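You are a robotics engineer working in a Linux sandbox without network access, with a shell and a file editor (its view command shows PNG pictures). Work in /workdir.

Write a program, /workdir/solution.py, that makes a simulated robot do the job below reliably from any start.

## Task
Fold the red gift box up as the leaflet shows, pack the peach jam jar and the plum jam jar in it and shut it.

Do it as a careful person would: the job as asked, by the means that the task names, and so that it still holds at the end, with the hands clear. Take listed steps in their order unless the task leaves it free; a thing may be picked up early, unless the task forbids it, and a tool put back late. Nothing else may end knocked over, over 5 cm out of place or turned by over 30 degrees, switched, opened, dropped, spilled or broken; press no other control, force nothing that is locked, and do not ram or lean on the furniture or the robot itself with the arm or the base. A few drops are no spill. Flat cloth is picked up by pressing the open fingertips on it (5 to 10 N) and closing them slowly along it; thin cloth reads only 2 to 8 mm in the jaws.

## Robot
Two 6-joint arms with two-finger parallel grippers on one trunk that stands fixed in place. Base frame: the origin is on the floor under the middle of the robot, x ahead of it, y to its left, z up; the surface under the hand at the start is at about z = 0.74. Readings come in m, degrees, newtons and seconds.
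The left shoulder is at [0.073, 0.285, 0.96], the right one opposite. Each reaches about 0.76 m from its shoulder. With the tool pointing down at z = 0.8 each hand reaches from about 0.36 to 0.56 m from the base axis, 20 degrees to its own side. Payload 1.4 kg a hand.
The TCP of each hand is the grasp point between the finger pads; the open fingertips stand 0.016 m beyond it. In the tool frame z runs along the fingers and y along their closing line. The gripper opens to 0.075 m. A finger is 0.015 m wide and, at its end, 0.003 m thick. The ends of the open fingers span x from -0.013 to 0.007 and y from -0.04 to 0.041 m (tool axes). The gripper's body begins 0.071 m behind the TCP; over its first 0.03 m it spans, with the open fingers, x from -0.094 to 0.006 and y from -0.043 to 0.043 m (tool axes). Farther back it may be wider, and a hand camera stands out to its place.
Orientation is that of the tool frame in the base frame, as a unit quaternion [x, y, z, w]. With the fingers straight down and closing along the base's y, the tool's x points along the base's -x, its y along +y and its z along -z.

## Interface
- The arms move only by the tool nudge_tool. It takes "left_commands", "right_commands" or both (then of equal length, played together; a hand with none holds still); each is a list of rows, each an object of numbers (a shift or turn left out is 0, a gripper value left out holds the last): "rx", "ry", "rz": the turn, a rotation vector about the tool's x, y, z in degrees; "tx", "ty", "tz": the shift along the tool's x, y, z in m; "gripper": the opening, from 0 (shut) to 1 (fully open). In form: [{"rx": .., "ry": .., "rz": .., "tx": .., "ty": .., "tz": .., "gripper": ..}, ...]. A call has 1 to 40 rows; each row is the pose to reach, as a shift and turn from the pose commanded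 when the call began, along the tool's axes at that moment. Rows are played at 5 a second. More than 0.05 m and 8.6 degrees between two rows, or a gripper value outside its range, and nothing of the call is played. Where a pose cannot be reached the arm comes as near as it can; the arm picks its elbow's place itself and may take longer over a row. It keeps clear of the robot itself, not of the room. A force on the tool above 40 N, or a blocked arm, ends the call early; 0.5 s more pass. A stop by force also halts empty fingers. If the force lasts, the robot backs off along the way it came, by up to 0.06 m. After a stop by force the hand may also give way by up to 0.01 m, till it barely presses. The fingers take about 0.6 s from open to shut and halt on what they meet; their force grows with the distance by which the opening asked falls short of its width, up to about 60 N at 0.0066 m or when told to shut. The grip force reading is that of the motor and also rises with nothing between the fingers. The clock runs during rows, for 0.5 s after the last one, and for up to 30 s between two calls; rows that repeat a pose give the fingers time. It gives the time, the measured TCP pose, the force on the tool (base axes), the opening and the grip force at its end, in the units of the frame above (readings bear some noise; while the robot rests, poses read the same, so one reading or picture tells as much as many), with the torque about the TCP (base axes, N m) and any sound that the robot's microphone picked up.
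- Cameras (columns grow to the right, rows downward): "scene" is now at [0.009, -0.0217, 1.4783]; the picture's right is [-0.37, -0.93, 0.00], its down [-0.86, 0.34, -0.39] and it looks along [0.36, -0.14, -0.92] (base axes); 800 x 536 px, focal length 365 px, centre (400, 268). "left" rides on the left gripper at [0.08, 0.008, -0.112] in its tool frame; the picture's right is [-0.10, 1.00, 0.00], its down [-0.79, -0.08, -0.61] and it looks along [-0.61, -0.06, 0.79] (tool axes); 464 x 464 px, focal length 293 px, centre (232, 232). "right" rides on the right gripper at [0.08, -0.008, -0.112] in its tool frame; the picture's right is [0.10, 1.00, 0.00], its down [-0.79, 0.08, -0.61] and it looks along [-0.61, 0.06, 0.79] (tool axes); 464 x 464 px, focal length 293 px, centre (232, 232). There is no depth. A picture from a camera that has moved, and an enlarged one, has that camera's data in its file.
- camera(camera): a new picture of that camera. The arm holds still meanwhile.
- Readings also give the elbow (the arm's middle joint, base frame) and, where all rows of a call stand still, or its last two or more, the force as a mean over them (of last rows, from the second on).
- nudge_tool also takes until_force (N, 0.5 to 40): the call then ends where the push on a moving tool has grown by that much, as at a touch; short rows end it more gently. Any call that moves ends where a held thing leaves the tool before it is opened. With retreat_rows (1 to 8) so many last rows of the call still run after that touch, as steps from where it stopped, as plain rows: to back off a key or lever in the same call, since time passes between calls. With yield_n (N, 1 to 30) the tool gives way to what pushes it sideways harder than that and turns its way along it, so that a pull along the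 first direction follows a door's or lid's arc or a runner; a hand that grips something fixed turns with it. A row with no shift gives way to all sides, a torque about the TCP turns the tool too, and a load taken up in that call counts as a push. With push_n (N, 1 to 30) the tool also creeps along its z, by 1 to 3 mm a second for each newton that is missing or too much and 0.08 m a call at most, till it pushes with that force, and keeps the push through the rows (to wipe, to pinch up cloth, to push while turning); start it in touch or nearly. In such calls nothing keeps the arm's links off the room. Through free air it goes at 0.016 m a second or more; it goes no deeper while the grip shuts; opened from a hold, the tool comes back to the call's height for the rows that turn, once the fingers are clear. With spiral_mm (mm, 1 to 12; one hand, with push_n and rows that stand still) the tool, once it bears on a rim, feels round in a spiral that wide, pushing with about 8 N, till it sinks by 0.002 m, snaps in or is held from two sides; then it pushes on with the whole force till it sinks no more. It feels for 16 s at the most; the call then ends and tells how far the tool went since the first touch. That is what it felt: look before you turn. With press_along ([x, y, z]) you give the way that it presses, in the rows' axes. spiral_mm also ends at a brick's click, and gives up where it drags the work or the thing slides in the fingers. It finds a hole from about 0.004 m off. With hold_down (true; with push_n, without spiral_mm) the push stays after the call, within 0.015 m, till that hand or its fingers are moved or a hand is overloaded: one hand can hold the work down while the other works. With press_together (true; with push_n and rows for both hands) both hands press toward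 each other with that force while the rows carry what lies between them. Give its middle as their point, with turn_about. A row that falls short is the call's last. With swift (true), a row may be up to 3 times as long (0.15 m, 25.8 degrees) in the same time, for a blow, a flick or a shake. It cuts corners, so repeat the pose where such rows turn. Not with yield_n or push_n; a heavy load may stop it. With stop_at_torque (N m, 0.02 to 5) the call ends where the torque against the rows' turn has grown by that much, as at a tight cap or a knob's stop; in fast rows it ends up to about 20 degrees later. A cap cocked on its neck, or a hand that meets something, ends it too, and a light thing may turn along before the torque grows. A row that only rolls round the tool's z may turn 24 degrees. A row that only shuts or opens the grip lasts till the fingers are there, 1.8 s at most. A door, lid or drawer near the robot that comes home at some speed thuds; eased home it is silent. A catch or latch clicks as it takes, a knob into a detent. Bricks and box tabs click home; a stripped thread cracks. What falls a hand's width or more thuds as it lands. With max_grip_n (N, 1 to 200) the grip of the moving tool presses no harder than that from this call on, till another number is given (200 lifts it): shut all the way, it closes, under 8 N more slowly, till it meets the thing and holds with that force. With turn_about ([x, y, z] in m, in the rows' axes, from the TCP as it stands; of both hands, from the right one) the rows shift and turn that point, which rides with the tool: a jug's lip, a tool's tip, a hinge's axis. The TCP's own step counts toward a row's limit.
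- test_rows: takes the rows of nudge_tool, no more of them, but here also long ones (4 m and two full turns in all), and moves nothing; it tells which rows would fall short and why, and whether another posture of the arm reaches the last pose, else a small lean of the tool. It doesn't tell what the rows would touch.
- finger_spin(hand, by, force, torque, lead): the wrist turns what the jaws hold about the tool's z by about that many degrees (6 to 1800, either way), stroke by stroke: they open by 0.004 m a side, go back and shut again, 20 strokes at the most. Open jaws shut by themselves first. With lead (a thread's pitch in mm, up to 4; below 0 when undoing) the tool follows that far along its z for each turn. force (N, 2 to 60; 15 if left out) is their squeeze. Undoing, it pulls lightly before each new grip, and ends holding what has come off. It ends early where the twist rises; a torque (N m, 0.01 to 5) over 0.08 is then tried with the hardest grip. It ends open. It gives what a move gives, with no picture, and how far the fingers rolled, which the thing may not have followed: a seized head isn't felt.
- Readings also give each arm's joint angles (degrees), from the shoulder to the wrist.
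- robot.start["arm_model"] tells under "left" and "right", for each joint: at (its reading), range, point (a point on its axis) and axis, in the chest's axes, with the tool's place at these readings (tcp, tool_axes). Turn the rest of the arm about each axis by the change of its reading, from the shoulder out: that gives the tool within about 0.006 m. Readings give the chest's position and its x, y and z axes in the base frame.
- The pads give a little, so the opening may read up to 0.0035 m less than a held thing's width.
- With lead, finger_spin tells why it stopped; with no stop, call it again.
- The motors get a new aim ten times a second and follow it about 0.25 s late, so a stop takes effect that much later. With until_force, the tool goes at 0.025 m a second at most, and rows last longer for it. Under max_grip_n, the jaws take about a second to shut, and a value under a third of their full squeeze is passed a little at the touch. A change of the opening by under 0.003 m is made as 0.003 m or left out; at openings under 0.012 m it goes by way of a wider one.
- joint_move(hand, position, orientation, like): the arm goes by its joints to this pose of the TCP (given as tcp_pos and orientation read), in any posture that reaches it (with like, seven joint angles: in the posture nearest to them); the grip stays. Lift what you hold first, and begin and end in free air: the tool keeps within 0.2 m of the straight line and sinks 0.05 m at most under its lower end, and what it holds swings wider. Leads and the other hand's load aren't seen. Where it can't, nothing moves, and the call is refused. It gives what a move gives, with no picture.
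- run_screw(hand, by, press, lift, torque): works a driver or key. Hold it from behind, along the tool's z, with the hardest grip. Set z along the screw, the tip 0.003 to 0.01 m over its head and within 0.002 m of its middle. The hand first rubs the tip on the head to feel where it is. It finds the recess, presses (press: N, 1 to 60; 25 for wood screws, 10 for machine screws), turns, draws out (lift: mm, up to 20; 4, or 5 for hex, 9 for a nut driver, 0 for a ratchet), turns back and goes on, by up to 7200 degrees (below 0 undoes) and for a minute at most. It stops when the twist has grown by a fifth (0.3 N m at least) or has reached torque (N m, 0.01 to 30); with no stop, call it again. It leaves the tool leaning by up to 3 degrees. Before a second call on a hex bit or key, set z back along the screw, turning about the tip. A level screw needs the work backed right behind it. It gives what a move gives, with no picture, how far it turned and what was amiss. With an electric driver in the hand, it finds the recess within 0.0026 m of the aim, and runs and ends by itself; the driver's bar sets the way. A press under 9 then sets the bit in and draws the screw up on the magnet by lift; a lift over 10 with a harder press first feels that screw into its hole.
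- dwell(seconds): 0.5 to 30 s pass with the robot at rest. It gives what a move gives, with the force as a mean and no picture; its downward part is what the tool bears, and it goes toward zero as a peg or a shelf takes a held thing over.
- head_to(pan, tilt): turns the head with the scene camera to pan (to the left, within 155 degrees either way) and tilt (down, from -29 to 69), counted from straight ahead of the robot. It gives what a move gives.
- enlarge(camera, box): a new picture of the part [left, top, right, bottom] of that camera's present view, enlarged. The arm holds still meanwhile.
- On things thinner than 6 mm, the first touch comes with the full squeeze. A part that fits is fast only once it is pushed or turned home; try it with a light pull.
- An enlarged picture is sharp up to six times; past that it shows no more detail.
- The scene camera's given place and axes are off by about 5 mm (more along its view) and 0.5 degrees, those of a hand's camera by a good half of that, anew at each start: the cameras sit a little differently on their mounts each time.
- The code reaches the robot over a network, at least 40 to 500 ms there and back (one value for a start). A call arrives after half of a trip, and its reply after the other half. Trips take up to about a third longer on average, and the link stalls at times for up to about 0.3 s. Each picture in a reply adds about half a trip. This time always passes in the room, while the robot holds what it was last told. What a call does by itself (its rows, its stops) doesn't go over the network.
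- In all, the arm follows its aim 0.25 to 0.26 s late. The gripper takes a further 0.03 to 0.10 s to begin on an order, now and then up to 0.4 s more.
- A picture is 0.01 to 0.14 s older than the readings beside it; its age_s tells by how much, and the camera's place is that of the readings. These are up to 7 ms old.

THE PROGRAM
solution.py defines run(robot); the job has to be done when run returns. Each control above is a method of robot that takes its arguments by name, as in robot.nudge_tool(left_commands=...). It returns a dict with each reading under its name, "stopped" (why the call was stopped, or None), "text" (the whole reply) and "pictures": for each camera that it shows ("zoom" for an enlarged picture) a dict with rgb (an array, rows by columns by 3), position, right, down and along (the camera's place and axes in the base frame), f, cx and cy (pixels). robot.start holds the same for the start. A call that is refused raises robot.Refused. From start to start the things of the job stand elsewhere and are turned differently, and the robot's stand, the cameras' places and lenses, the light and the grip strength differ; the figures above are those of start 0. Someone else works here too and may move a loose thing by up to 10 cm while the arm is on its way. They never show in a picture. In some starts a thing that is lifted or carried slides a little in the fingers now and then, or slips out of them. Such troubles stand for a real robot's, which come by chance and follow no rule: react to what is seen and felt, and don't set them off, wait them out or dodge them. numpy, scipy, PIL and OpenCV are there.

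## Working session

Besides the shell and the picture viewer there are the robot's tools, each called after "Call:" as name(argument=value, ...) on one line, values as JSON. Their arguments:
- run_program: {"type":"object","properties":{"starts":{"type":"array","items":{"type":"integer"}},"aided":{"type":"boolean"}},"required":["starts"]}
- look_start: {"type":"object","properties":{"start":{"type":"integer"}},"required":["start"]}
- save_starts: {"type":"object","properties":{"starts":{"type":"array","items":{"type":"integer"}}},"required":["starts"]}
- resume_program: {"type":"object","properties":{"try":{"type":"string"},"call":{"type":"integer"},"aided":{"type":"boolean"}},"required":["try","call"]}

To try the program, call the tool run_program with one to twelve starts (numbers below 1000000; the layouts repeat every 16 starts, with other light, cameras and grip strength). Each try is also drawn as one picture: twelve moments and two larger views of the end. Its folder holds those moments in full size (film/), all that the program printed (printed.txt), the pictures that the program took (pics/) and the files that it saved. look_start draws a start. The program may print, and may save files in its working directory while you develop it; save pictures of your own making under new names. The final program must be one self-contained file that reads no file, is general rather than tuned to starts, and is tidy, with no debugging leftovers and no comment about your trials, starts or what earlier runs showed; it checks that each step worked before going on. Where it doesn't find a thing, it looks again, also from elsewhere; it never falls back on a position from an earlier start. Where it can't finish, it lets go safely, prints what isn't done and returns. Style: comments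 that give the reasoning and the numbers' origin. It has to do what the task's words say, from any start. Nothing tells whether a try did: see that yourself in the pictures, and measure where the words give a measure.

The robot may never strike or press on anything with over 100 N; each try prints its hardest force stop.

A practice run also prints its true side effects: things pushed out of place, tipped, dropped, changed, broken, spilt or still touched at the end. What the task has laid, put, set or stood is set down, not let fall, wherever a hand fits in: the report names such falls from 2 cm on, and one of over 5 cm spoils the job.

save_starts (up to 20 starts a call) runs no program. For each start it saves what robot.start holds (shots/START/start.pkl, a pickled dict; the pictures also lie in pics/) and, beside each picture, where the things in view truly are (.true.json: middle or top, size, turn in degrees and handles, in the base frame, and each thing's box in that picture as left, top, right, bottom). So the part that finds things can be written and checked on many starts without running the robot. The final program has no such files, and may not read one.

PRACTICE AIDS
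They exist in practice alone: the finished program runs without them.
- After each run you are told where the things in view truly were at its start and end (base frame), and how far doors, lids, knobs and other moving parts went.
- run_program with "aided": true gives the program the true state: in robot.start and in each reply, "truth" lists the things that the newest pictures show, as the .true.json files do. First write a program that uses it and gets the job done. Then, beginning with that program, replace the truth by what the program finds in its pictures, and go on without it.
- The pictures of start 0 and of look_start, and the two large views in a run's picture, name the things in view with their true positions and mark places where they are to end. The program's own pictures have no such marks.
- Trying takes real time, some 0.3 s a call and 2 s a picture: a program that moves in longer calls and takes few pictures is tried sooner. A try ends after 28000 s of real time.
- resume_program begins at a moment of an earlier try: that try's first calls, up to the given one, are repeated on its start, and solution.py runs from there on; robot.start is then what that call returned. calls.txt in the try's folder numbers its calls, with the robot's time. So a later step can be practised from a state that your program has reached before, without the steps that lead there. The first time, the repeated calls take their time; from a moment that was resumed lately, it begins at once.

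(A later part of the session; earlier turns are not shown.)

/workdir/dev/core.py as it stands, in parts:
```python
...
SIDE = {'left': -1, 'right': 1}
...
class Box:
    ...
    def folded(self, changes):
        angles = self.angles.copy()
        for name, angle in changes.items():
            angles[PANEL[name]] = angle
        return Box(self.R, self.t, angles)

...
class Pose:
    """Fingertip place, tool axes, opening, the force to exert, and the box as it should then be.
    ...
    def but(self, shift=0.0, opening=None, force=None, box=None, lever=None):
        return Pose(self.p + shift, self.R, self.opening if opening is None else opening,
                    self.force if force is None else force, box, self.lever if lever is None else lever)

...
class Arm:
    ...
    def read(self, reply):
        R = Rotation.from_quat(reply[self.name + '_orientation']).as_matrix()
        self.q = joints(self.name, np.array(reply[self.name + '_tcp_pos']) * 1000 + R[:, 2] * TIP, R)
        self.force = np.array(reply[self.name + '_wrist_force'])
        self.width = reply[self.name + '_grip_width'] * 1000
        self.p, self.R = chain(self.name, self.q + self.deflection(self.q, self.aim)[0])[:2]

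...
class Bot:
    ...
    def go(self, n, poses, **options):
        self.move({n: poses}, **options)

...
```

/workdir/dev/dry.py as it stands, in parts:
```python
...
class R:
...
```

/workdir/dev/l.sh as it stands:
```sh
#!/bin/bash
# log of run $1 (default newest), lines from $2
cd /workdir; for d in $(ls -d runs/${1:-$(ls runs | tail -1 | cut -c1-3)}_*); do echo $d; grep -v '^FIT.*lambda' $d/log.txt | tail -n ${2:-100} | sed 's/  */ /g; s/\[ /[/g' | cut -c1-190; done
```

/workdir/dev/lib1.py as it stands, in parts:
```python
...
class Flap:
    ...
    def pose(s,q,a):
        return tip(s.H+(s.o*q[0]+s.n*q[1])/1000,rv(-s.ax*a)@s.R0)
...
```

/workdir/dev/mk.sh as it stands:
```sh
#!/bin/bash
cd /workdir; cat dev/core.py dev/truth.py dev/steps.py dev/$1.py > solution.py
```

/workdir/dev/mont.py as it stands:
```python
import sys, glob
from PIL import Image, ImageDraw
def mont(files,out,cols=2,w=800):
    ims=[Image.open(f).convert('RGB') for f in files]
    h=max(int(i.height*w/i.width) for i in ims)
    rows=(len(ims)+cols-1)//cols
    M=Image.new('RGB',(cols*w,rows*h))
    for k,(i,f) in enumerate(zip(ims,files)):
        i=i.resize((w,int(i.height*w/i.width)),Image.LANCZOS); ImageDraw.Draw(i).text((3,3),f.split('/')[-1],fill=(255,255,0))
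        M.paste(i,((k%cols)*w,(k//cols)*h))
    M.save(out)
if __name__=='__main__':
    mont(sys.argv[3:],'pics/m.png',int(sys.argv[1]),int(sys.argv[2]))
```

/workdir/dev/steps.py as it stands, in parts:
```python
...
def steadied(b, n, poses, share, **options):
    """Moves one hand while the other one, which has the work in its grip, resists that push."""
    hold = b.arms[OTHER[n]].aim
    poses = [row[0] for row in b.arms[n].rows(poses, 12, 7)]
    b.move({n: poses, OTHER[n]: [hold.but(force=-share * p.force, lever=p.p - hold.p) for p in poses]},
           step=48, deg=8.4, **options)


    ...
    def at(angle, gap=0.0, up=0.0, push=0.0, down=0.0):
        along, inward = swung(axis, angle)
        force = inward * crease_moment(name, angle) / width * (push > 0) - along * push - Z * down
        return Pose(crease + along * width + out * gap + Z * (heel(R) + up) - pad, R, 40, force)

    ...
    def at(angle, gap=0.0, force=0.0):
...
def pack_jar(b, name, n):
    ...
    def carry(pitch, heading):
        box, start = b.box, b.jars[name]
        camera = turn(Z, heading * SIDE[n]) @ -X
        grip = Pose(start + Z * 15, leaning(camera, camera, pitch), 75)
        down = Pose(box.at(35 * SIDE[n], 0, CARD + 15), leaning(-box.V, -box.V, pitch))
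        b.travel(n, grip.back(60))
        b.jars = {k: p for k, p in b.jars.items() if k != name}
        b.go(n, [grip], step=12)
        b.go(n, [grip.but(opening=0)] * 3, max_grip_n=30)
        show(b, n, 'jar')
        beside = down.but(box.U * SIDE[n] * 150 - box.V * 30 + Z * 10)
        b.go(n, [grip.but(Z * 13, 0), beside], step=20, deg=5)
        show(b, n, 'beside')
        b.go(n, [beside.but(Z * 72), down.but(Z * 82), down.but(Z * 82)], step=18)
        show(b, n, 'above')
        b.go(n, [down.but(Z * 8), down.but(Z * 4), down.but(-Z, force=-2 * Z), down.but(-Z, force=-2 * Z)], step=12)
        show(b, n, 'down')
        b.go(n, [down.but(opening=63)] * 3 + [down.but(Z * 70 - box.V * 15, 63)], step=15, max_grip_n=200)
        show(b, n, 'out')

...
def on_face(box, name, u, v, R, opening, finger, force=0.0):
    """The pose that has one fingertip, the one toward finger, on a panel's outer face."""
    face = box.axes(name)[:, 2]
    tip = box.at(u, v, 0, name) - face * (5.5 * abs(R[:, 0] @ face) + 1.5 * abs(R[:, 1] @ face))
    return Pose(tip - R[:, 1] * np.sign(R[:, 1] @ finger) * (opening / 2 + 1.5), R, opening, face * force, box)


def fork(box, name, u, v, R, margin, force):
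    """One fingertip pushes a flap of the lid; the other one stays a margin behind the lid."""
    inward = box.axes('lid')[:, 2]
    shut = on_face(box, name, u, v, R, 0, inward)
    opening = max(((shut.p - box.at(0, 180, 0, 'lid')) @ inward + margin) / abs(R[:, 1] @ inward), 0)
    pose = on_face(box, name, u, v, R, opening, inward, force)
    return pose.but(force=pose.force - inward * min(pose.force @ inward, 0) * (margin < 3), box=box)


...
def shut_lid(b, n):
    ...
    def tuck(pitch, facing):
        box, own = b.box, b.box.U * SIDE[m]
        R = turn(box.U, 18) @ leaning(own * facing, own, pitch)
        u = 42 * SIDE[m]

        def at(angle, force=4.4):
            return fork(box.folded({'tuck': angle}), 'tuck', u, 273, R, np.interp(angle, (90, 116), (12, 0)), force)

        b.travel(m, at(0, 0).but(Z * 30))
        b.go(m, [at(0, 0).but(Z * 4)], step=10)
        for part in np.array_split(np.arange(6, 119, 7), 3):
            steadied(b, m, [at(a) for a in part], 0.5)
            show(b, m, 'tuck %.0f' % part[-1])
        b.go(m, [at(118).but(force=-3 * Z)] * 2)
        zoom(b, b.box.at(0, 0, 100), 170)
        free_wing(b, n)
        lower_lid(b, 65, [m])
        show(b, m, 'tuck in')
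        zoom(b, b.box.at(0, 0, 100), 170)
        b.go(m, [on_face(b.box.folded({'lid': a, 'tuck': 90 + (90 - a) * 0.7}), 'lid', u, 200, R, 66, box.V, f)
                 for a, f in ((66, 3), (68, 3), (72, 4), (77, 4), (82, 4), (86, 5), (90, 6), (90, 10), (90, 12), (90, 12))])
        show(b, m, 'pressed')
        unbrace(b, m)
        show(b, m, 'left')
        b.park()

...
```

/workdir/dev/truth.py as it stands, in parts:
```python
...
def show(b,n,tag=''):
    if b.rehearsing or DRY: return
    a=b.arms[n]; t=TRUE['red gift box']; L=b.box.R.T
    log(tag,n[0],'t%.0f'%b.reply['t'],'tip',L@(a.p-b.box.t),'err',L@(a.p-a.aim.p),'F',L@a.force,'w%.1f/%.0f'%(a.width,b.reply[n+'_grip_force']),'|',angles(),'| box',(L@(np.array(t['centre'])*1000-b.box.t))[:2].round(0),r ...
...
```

Call:
resume_program(try="053_start2", call=219, aided=true)

```text
start 2: the program ran to its end; ended at 648 s after 43 calls; force stops 0; side effects: none; picture: runs/055_start2/film.png
truly, at the start (base frame, m): red gift box middle [0.408, -0.059, 0.741], turned -94.0 degrees; peach jam jar middle [0.488, 0.273, 0.761], turned -65.0 degrees; red gift box inside top [0.412, -0.059, 0.743], turned -94.0 degrees; plum jam jar middle [0.243, -0.339, 0.761], turned -74.0 degrees; red gift box right front ear middle [0.312, -0.168, 0.741], turned to -0.0 degrees (shut 90.0, open 0.0); red gift box right wall top middle [0.397, -0.223, 0.741], turned to 0.0 degrees (shut 90.0, open 0.0); red gift box right inner wall middle [0.395, -0.26, 0.741], turned to 0.0 degrees (shut 90.0, open 0.0); red gift box right outer wall middle [0.4, -0.186, 0.741], turned to -0.0 degrees (shut 90.0, open 0.0); red gift box right back ear middle [0.489, -0.179, 0.741], turned to 0.0 degrees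 (shut 90.0, open 0.0); red gift box front wall middle [0.318, -0.053, 0.741], turned to 0.0 degrees (shut 90.0, open 0.0); red gift box back wall middle [0.498, -0.064, 0.741], turned to -0.0 degrees (shut 90.0, open 0.0); red gift box right lid wing middle [0.58, -0.177, 0.741], turned to 0.0 degrees (shut 90.0, open 0.0); red gift box left front ear middle [0.326, 0.062, 0.741], turned to -0.0 degrees (shut 90.0, open 0.0); red gift box lid middle [0.587, -0.07, 0.741], turned to -0.0 degrees (shut 90.0, open 0.0); red gift box left outer wall middle [0.416, 0.069, 0.741], turned to -0.0 degrees (shut 90.0, open 0.0); red gift box left back ear middle [0.504, 0.051, 0.741], turned to 0.0 degrees (shut 90.0, open 0.0)
truly, at the end (base frame, m): red gift box middle [0.423, 0.009, 0.741], turned -97.0 degrees; red gift box left wall top middle [0.434, 0.099, 0.81], turned to 80.5 degrees (shut 90.0, open 0.0); red gift box left front ear middle [0.404, 0.102, 0.774], turned to 89.5 degrees (shut 90.0, open 0.0); red gift box left lid wing middle [0.43, 0.087, 0.825], turned to 99.0 degrees (shut 90.0, open 0.0); red gift box right wall top middle [0.412, -0.08, 0.81], turned to 81.0 degrees (shut 90.0, open 0.0); red gift box left outer wall middle [0.435, 0.102, 0.776], turned to 89.7 degrees (shut 90.0, open 0.0); red gift box right lid wing middle [0.411, -0.066, 0.825], turned to 103.2 degrees (shut 90.0, open 0.0)
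truly, parts that move: red gift box right front ear turns from 90 (shut) to 0 (open) degrees: -0 at the start, -0 to 89.5 on the way, 89.5 at the end; red gift box right wall top turns from 90 (shut) to 0 (open) degrees: 0 at the start, 0 to 81 on the way, 81 at the end; red gift box right inner wall turns from 90 (shut) to 0 (open) degrees: 0 at the start, 0 to 98.3 on the way, 98.3 at the end; red gift box right outer wall turns from 90 (shut) to 0 (open) degrees: -0 at the start, -0 to 89.7 on the way, 89.7 at the end; red gift box right back ear turns from 90 (shut) to 0 (open) degrees: 0 at the start, 0 to 0 on the way, 0 at the end; red gift box front wall turns from 90 (shut) to 0 (open) degrees: 0 at the start, 0 to 90.5 on the way, 90.5 at the end; red gift box back wall turns from 90 (shut) to 0 (open) degrees: -0 at the start, -0 to 91.1 on the way, 91 at the end; red gift box right lid wing turns from 90 (shut) to 0 (open) degrees: 0 at the start, -1 to 172 on the way, 103.2 at the end
```

```bash
cd /workdir; dev/l.sh 055 100 | sed 's/LFE=[0-9]* //; s/RFE=[0-9]* //; s/[LR]BE=[0-9]* //g; s/[LR][IOT]=[0-9]* //g';  python3 dev/mont.py 3 530 $(ls runs/055_start2/pics/*zoom.png | tail -6)
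```

```text
runs/055_start2
FIT shut_lid.hold [45, -1] 
pinched l t571 tip [-65.6 59.9 150.6] err [0.4 -0.8 0.7] F [-0.7 -1.5 0.1] w2.0/56 | back=89 front=89 lid=-2 | box [0. 0.] 0 0
FIT shut_lid.first_wing [40, -1] 
wing 28 r t579 tip [123.4 55.3 132.8] err [-0.5 -0.7 -2.3] F [1.7 2.6 -0.8] w33.0/0 | back=89 lid=-2 RW=30 | box [-0. 1.] 0 0
wing 58 r t581 tip [109.1 44.3 133.6] err [-1.3 -2.6 -1.8] F [2.6 1.9 -0.3] w51.3/0 | back=89 lid=-2 RW=62 | box [0. 0.] -1 0
wing 88 r t583 tip [86.6 40.4 134.6] err [-2. -1.8 -1. ] F [2.4 0. 0. ] w61.2/0 | back=89 lid=-2 RW=92 | box [0. 0.] -1 0
wing 112 r t585 tip [68.9 42.5 136.1] err [-1.2 -0.8 0.5] F [1.5 -1. 0.8] w56.4/0 | back=89 RW=117 | box [0. 0.] 0 0
wing 136 r t586 tip [52.6 42.3 136.7] err [-0.5 -1.8 1.2] F [1.6 -1.3 0.2] w35.0/0 | back=89 RW=140 | box [1. 1.] 0 0
wing 160 r t588 tip [43.9 48.6 136.7] err [2.7 -3.3 1.4] F [2.6 -0.5 1.5] w19.4/1 | back=90 lid=-2 RW=160 | box [1. 1.] 0 0
wing flat r t589 tip [42.3 52.4 136.2] err [2.3 -4.1 1.1] F [1.7 0.8 -0.2] w8.2/45 | back=90 lid=-2 RW=172 | box [-0. 1.] 0 0
FIT shut_lid.second_wing [30, -1] 
wing 29 l t598 tip [-123.1 54.7 132.3] err [0.2 -0.7 -2.9] F [-0.6 4.4 -0.4] w33.7/0 | back=90 LW=38 RW=172 | box [-3. 4.] -1 0
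wing 59 l t599 tip [-106.8 43.5 134.2] err [2.2 -3. -1.3] F [-1.9 1.5 -0.5] w52.0/0 | back=90 LW=69 RW=172 | box [-3. 4.] -1 0
wing 89 l t601 tip [-84.5 40.3 135.4] err [2.4 -1.8 -0.2] F [-0.4 -0. -0.3] w61.9/0 | back=90 LW=94 RW=172 | box [-3. 4.] -1 0
wing 113 l t602 tip [-66.8 43.8 135. ] err [1.8 0.4 -0.6] F [-2.1 1. -0.4] w55.1/0 | back=90 LW=115 RW=172 | box [-3. 4.] -1 0
wing 137 l t604 tip [-55.4 45.7 136. ] err [-3.3 1.1 0.5] F [-2.3 -0.4 0.6] w34.3/0 | back=90 LW=135 RW=172 | box [-3. 3.] -1 0
wing 161 l t605 tip [-42.7 52.1 135.8] err [-2.1 -0.4 0.6] F [-2. -1.3 0.4] w18.4/1 | back=90 LW=161 lid=-2 RW=172 | box [-3. 2.] -1 0
wing flat l t607 tip [-42.6 55.4 135.8] err [-2.6 -1.2 0.7] F [-3.4 0.2 0.3] w7.8/46 | back=90 LW=172 lid=-2 RW=172 | box [-2. 1.] 0 0
lowered r t610 tip [39.7 4.1 113.7] err [-0.3 -3.9 1.3] F [0.6 1.5 0.9] w8.2/46 | LW=172 lid=44 RW=172 | box [-2. 3.] 0 0
wing free l t613 tip [-113.8 6.1 110.2] err [1.2 -1.9 -2.2] F [0.1 1.1 -1.2] w19.7/0 | LW=99 lid=44 RW=172 | box [-2. 5.] -1 0
FIT shut_lid.tuck [15, 1] 
tuck 41 l t624 tip [-41.8 -44.1 156.7] err [0.2 -4.5 -0.8] F [0.9 -0.6 5.3] w39.4/0 | back=91 front=90 LW=99 lid=46 RW=172 tuck=39 | box [-4. 4.] 0 0
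tuck 83 l t626 tip [-44. -29.4 130.2] err [-2. -4.3 -3. ] F [-0.9 -2.7 2.9] w55.4/1 | back=91 front=90 LW=99 lid=47 RW=172 tuck=76 | box [-3. 6.] -1 0
tuck 118 l t628 tip [-43.3 -12.6 125.2] err [-1.3 2. 9. ] F [-0.7 -3.2 4.2] w40.8/2 | front=90 LW=99 lid=46 RW=172 tuck=95 | box [-1. 13.] -4 0
wing free r t632 tip [115.8 7.9 110.9] err [0.8 -0.1 -1.5] F [-1.1 -1.1 -0.2] w20.1/0 | front=90 LW=99 lid=50 RW=103 tuck=89 | box [-0. 14.] -4 0
tuck in l t634 tip [-42. -35.7 79.7] err [0. -10.2 -11.9] F [0.5 -1.3 1.4] w40.5/1 | front=90 LW=99 lid=79 RW=103 tuck=67 | box [-0. 15.] -4 0
pressed l t637 tip [-42.7 -50.2 67.7] err [-0.7 0.4 4.2] F [-0.7 -2.2 13.1] w66.0/1 | front=90 LW=99 lid=87 RW=103 tuck=36 | box [-0. 15.] -4 0
left l t639 tip [-43.1 -49.4 94. ] err [-1.1 1.2 0.6] F [0.1 0. -0.1] w66.0/0 | front=90 LW=99 lid=70 RW=103 tuck=47 | box [-0. 15.] -4 0
CHECKPOINT shut 055_start2 call 262 t 647.7 | [423. 9.] -97 LW=99 RW=103
```

View /workdir/pics/m.png

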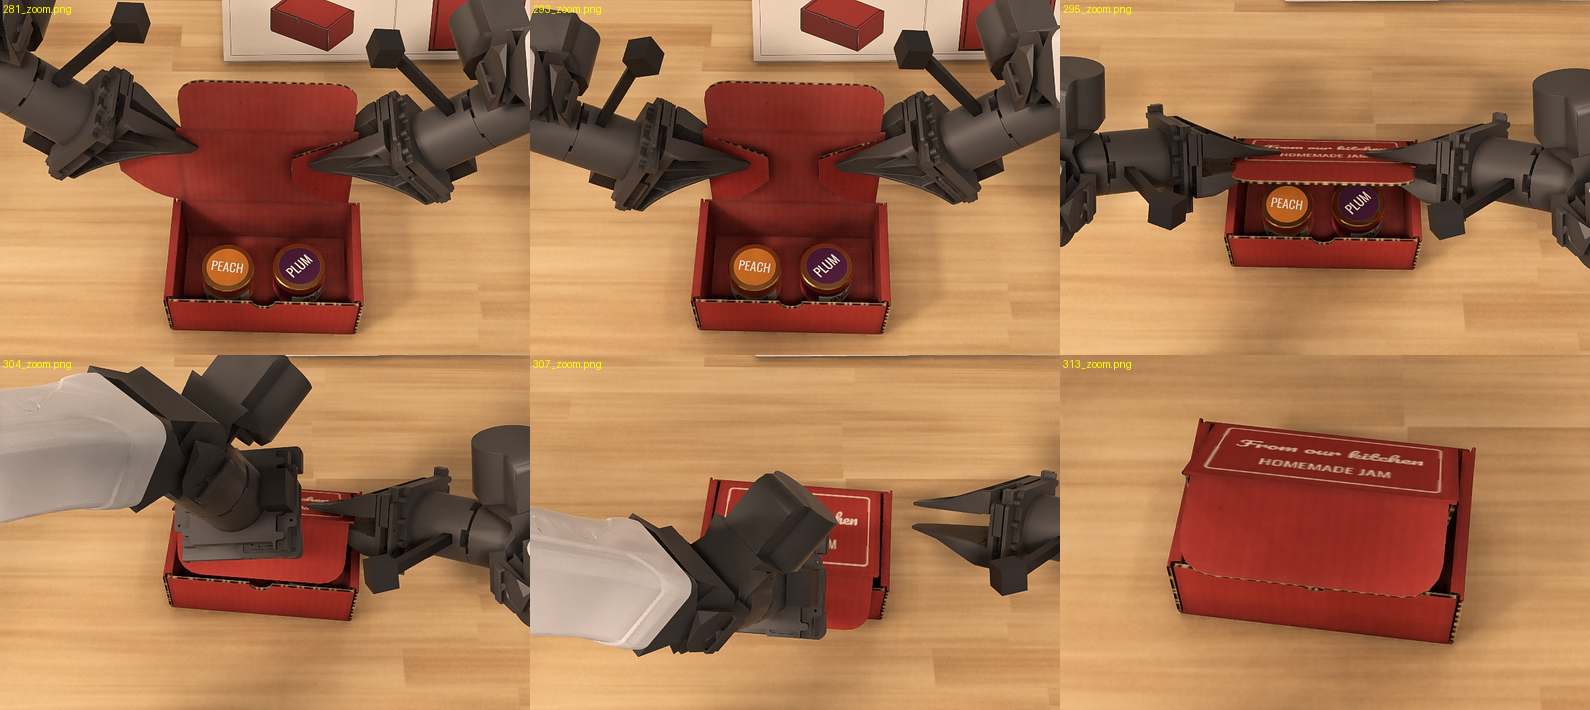

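```bash
cd /workdir && export OMP_NUM_THREADS=1
python3 - <<'E'
s=open('dev/steps.py').read()
s=s.replace('''    pose = on_face(box, name, u, v, R, opening, inward, force)
    return pose.but(force=pose.force - inward * min(pose.force @ inward, 0) * (margin < 3), box=box)''','''    pose = on_face(box, name, u, v, R, opening, inward, force)
    return pose.but(force=pose.force - inward * min(pose.force @ inward, 0) * (margin < 3), box=box)''')
s=s.replace('''        def at(angle, force=4.4):
            return fork(box.folded({'tuck': angle}), 'tuck', u, 273, R, np.interp(angle, (90, 116), (12, 0)), force)
''','''        def at(angle, force=4.6, margin=14):
            return fork(box.folded({'tuck': angle}), 'tuck', u, 273, R, margin, force)
''')
s=s.replace("steadied(b, m, [at(a) for a in part], 0.5)","steadied(b, m, [at(a) for a in part], 1)")
s=s.replace('''        b.go(m, [at(118).but(force=-3 * Z)] * 2)
''','''        steadied(b, m, [at(118, 6)] * 2, 1)
        show(b, m, 'tuck stop')
        steadied(b, m, [at(116, 6, 7), at(116, 5, 3)] + [at(116, 0, 0).but(opening=at(116, 0, -3).opening, force=R[:, 2] * 3)] * 2, 0.5)
        show(b, m, 'forked')
        b.go(n, [b.arms[n].aim.but(force=(0, 0, 0))])
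''')
s=s.replace("down = Pose(box.at(35 * SIDE[n]","down = Pose(box.at(31 * SIDE[n]")
open('dev/steps.py','w').write(s)
E
dev/mk.sh m3; python3 dev/dry.py 2 | cut -c1-170 | grep -v "ball[01] " | tail -4; grep -n . runs/055_start2/calls.txt | sed -n '238,252p'
```

```text
FIT shut_lid.tuck [15, 1] 
-- shut [407.   5.] -91 {'front': 89, 'back': 89, 'lid': 90, 'tuck': 90, 'left front ear': 90, 'left back ear': 90, 'left outer': 90, 'left top': 81, 'left inner': 99, 'l

rows 290 calls 38 sim~ 92.2 cpu 2
238:238 601.2 s nudge_tool
239:239 602.5 s nudge_tool
240:240 603.9 s nudge_tool
241:241 605.3 s nudge_tool
242:242 606.7 s nudge_tool
243:243 606.7 s enlarge
244:244 610.0 s nudge_tool
245:245 610.0 s enlarge
246:246 612.6 s nudge_tool
247:247 620.7 s nudge_tool
248:248 621.9 s nudge_tool
249:249 624.2 s nudge_tool
250:250 626.2 s nudge_tool
251:251 628.0 s nudge_tool
252:252 629.6 s nudge_tool
```

Call:
resume_program(try="053_start2", call=219, aided=true)

```text
start 2: the program ran to its end; ended at 634 s after 38 calls; force stops 0; side effects: jam box lid is still touched; jam box flap is still touched; picture: runs/056_start2/film.png
truly, at the start (base frame, m): red gift box middle [0.408, -0.059, 0.741], turned -94.0 degrees; peach jam jar middle [0.488, 0.273, 0.761], turned -65.0 degrees; red gift box inside top [0.412, -0.059, 0.743], turned -94.0 degrees; plum jam jar middle [0.243, -0.339, 0.761], turned -74.0 degrees; red gift box right front ear middle [0.312, -0.168, 0.741], turned to -0.0 degrees (shut 90.0, open 0.0); red gift box right wall top middle [0.397, -0.223, 0.741], turned to 0.0 degrees (shut 90.0, open 0.0); red gift box right inner wall middle [0.395, -0.26, 0.741], turned to 0.0 degrees (shut 90.0, open 0.0); red gift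 box right outer wall middle [0.4, -0.186, 0.741], turned to -0.0 degrees (shut 90.0, open 0.0); red gift box right back ear middle [0.489, -0.179, 0.741], turned to 0.0 degrees (shut 90.0, open 0.0); red gift box front wall middle [0.318, -0.053, 0.741], turned to 0.0 degrees (shut 90.0, open 0.0); red gift box back wall middle [0.498, -0.064, 0.741], turned to -0.0 degrees (shut 90.0, open 0.0); red gift box right lid wing middle [0.58, -0.177, 0.741], turned to 0.0 degrees (shut 90.0, open 0.0); red gift box left front ear middle [0.326, 0.062, 0.741], turned to -0.0 degrees (shut 90.0, open 0.0); red gift box lid middle [0.587, -0.07, 0.741], turned to -0.0 degrees (shut 90.0, open 0.0); red gift box left outer wall middle [0.416, 0.069, 0.741], turned to -0.0 degrees (shut 90.0, open 0.0); red gift box left back ear middle [0.504, 0.051, 0.741], turned to 0.0 degrees (shut 90.0, open 0.0)
truly, at the end (base frame, m): red gift box middle [0.416, 0.005, 0.741], turned -98.0 degrees; peach jam jar middle [0.41, 0.043, 0.764], turned -104.0 degrees; plum jam jar middle [0.403, -0.029, 0.764], turned -53.0 degrees; red gift box right lid wing middle [0.405, -0.069, 0.829], turned to 106.6 degrees (shut 90.0, open 0.0); red gift box tuck flap middle [0.382, 0.01, 0.855], turned to 114.7 degrees (shut 90.0, open 0.0); red gift box right wall top middle [0.404, -0.084, 0.81], turned to 81.0 degrees (shut 90.0, open 0.0); red gift box lid middle [0.431, 0.003, 0.847], turned to 45.8 degrees (shut 90.0, open 0.0); red gift box left wall top middle [0.428, 0.095, 0.81], turned to 80.6 degrees (shut 90.0, open 0.0); red gift box right inner wall middle [0.405, -0.08, 0.777], turned to 98.3 degrees (shut 90.0, open 0.0); red gift box right outer wall middle [0.404, -0.087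, 0.776], turned to 89.7 degrees (shut 90.0, open 0.0); red gift box right front ear middle [0.373, -0.08, 0.774], turned to 89.5 degrees (shut 90.0, open 0.0); red gift box left inner wall middle [0.427, 0.091, 0.777], turned to 98.7 degrees (shut 90.0, open 0.0); red gift box left outer wall middle [0.428, 0.098, 0.776], turned to 89.7 degrees (shut 90.0, open 0.0); red gift box front wall middle [0.36, 0.013, 0.775], turned to 89.5 degrees (shut 90.0, open 0.0); red gift box back wall middle [0.471, -0.002, 0.776], turned to 91.1 degrees (shut 90.0, open 0.0); leaflet middle [0.817, -0.151, 0.873], turned -89.0 degrees
truly, parts that move: red gift box right front ear turns from 90 (shut) to 0 (open) degrees: -0 at the start, -0 to 89.5 on the way, 89.5 at the end; red gift box right wall top turns from 90 (shut) to 0 (open) degrees: 0 at the start, 0 to 81 on the way, 81 at the end; red gift box right inner wall turns from 90 (shut) to 0 (open) degrees: 0 at the start, 0 to 98.3 on the way, 98.3 at the end; red gift box right outer wall turns from 90 (shut) to 0 (open) degrees: -0 at the start, -0 to 89.7 on the way, 89.7 at the end; red gift box right back ear turns from 90 (shut) to 0 (open) degrees: 0 at the start, 0 to 0 on the way, 0 at the end; red gift box front wall turns from 90 (shut) to 0 (open) degrees: 0 at the start, 0 to 89.5 on the way, 89.5 at the end; red gift box back wall turns from 90 (shut) to 0 (open) degrees: -0 at the start, -0 to 91.1 on the way, 91.1 at the end; red gift box right lid wing turns from 90 (shut) to 0 (open) degrees: 0 at the start, -1 to 172 on the way, 106.6 at the end
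```

```bash
cd /workdir; dev/l.sh 056 14 | sed 's/LFE=[0-9]* //; s/RFE=[0-9]* //; s/[LR]BE=[0-9]* //g; s/[LR][IOT]=[0-9]* //g';  python3 dev/mont.py 3 530 $(ls runs/056_start2/pics/*zoom.png | tail -3)
```

```text
runs/056_start2
wing 113 l t602 tip [-67.5 42.7 135.5] err [1.1 -0.7 -0.1] F [-1.5 -0.7 0.3] w55.1/0 | back=90 LW=113 RW=172 | box [-3. 5.] -1 0
wing 137 l t603 tip [-58.4 48.1 134.9] err [-6.3 3.4 -0.7] F [-3.5 0.1 -0.5] w31.6/1 | back=90 LW=134 RW=172 | box [-3. 4.] -1 0
wing 161 l t605 tip [-52.5 58.2 134.1] err [-11.8 5.7 -1.2] F [-4.3 0.1 0.3] w17.7/1 | back=90 LW=154 lid=-2 RW=172 | box [2. 6.] -1 0
wing flat l t606 tip [-51.8 61.2 133.7] err [-11.8 4.6 -1.4] F [-6.4 -1.9 0. ] w6.1/46 | back=90 LW=172 RW=172 | box [3. 5.] -1 0
lowered r t610 tip [46.7 6.9 112.8] err [6.7 -1.1 0.4] F [7.4 -0.3 1.9] w8.2/46 | LW=172 lid=45 RW=172 | box [6. 7.] 0 0
wing free l t612 tip [-113.6 6.7 109.3] err [1.4 -1.3 -3.1] F [0. -0.2 -0.8] w19.7/0 | LW=100 lid=45 RW=172 | box [1. 8.] -1 0
FIT shut_lid.tuck [15, 1] 
tuck 41 l t624 tip [-42.3 -41.8 157.5] err [-0.3 -3.2 -0.5] F [-0. 0.1 5.3] w42.5/0 | back=91 front=90 LW=100 lid=46 RW=172 tuck=41 | box [-2. 7.] 0 0
tuck 83 l t626 tip [-45. -28.2 130.6] err [-3. -4.1 -2.9] F [-0.5 -2.6 3.5] w59.5/1 | back=91 front=90 LW=100 lid=46 RW=172 tuck=78 | box [-2. 7.] -1 1
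tuck 118 l t628 tip [-47.5 -10.8 116.4] err [-5.5 -3.7 -2.2] F [-1.7 -3.8 -0.2] w56.8/2 | LW=100 lid=45 RW=172 tuck=105 | box [-1. 7.] -4 0
tuck stop l t629 tip [-49.2 -5.8 115.8] err [-7.2 1.3 -2.8] F [0.2 -4.1 -0.1] w56.8/2 | LW=100 lid=44 RW=172 tuck=113 | box [-2. 5.] -6 0
forked l t631 tip [-44.8 -6.5 120. ] err [-2.8 9.2 3.3] F [-0.8 0.8 3.1] w39.4/11 | LW=100 lid=44 RW=172 tuck=115 | box [-2. 8.] -7 0
 TEXT ['stopped in row 7 (left hand): the held thing left the tool; the commanded pose is now the measured one']
ERROR Failed('stopped in row 7 (left hand): the held thing left the tool; the commanded pose is now the measured one') [('run', 557), ('main', 1136), ('shut_lid', 1131), ('first_wing', 1090)
```

View /workdir/pics/m.png

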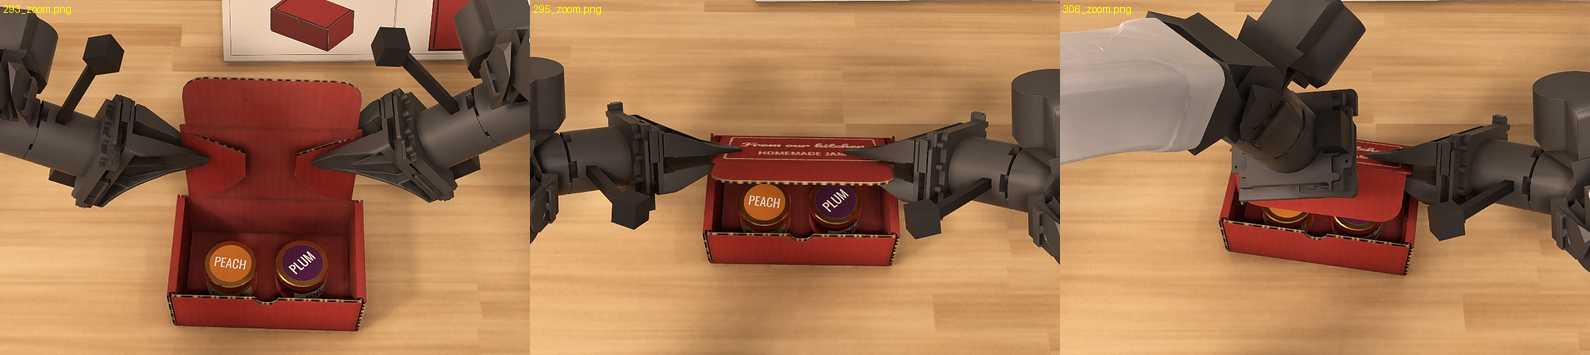

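```bash
cd /workdir && ls dev runs | head -120 && wc -l dev/*.py
```

```text
dev:
body.pkl
body.py
cal.py
ck
colfit.py
core.py
dry.py
e1.py
e10.py
e11.py
e12.py
e13.py
e14.py
e15.py
e16.py
e17.py
e18.py
e2.py
e3.py
e4.py
e5.py
e6.py
e7.py
e8.py
e9.py
geo.py
kin.py
l.sh
lib0.py
lib1.py
lib2.py
m1.py
m2.py
m3.py
mk.sh
model.py
mont.py
pnp.pkl
pnp.py
rect.py
rect2.py
steps.py
top.py
truth.py
v.sh

runs:
002_start1
003_start2
004_start2
005_start2
006_start2
007_start2
008_start2
009_start10
009_start13
009_start2
010_start2
011_start2
012_start2
013_start2
014_start2
015_start2
016_start2
017_start2
018_start2
019_start2
020_start2
021_start2
022_start2
023_start2
024_start2
025_start2
026_start2
027_start2
028_start2
029_start2
030_start2
031_start13
031_start2
032_start2
033_start2
034_start2
035_start13
035_start2
036_start13
036_start2
037_start13
037_start2
038_start2
039_start2
040_start13
040_start2
041_start13
041_start2
042_start2
043_start2
044_start2
045_start2
046_start2
047_start2
048_start2
049_start2
050_start2
051_start2
052_start2
053_start2
054_start2
055_start2
056_start2
    24 dev/body.py
    49 dev/cal.py
    40 dev/colfit.py
   487 dev/core.py
    53 dev/dry.py
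    17 dev/e1.py
    25 dev/e10.py
    19 dev/e11.py
    11 dev/e12.py
    16 dev/e13.py
    19 dev/e14.py
    35 dev/e15.py
     9 dev/e16.py
     8 dev/e17.py
    24 dev/e18.py
    30 dev/e2.py
    24 dev/e3.py
    36 dev/e4.py
    24 dev/e5.py
    26 dev/e6.py
    24 dev/e7.py
    30 dev/e8.py
    22 dev/e9.py
    14 dev/geo.py
    28 dev/kin.py
    45 dev/lib0.py
   152 dev/lib1.py
   285 dev/lib2.py
    21 dev/m1.py
    12 dev/m2.py
     5 dev/m3.py
   109 dev/model.py
    13 dev/mont.py
    28 dev/pnp.py
    15 dev/rect.py
    19 dev/rect2.py
   564 dev/steps.py
    15 dev/top.py
    80 dev/truth.py
  2457 total
```

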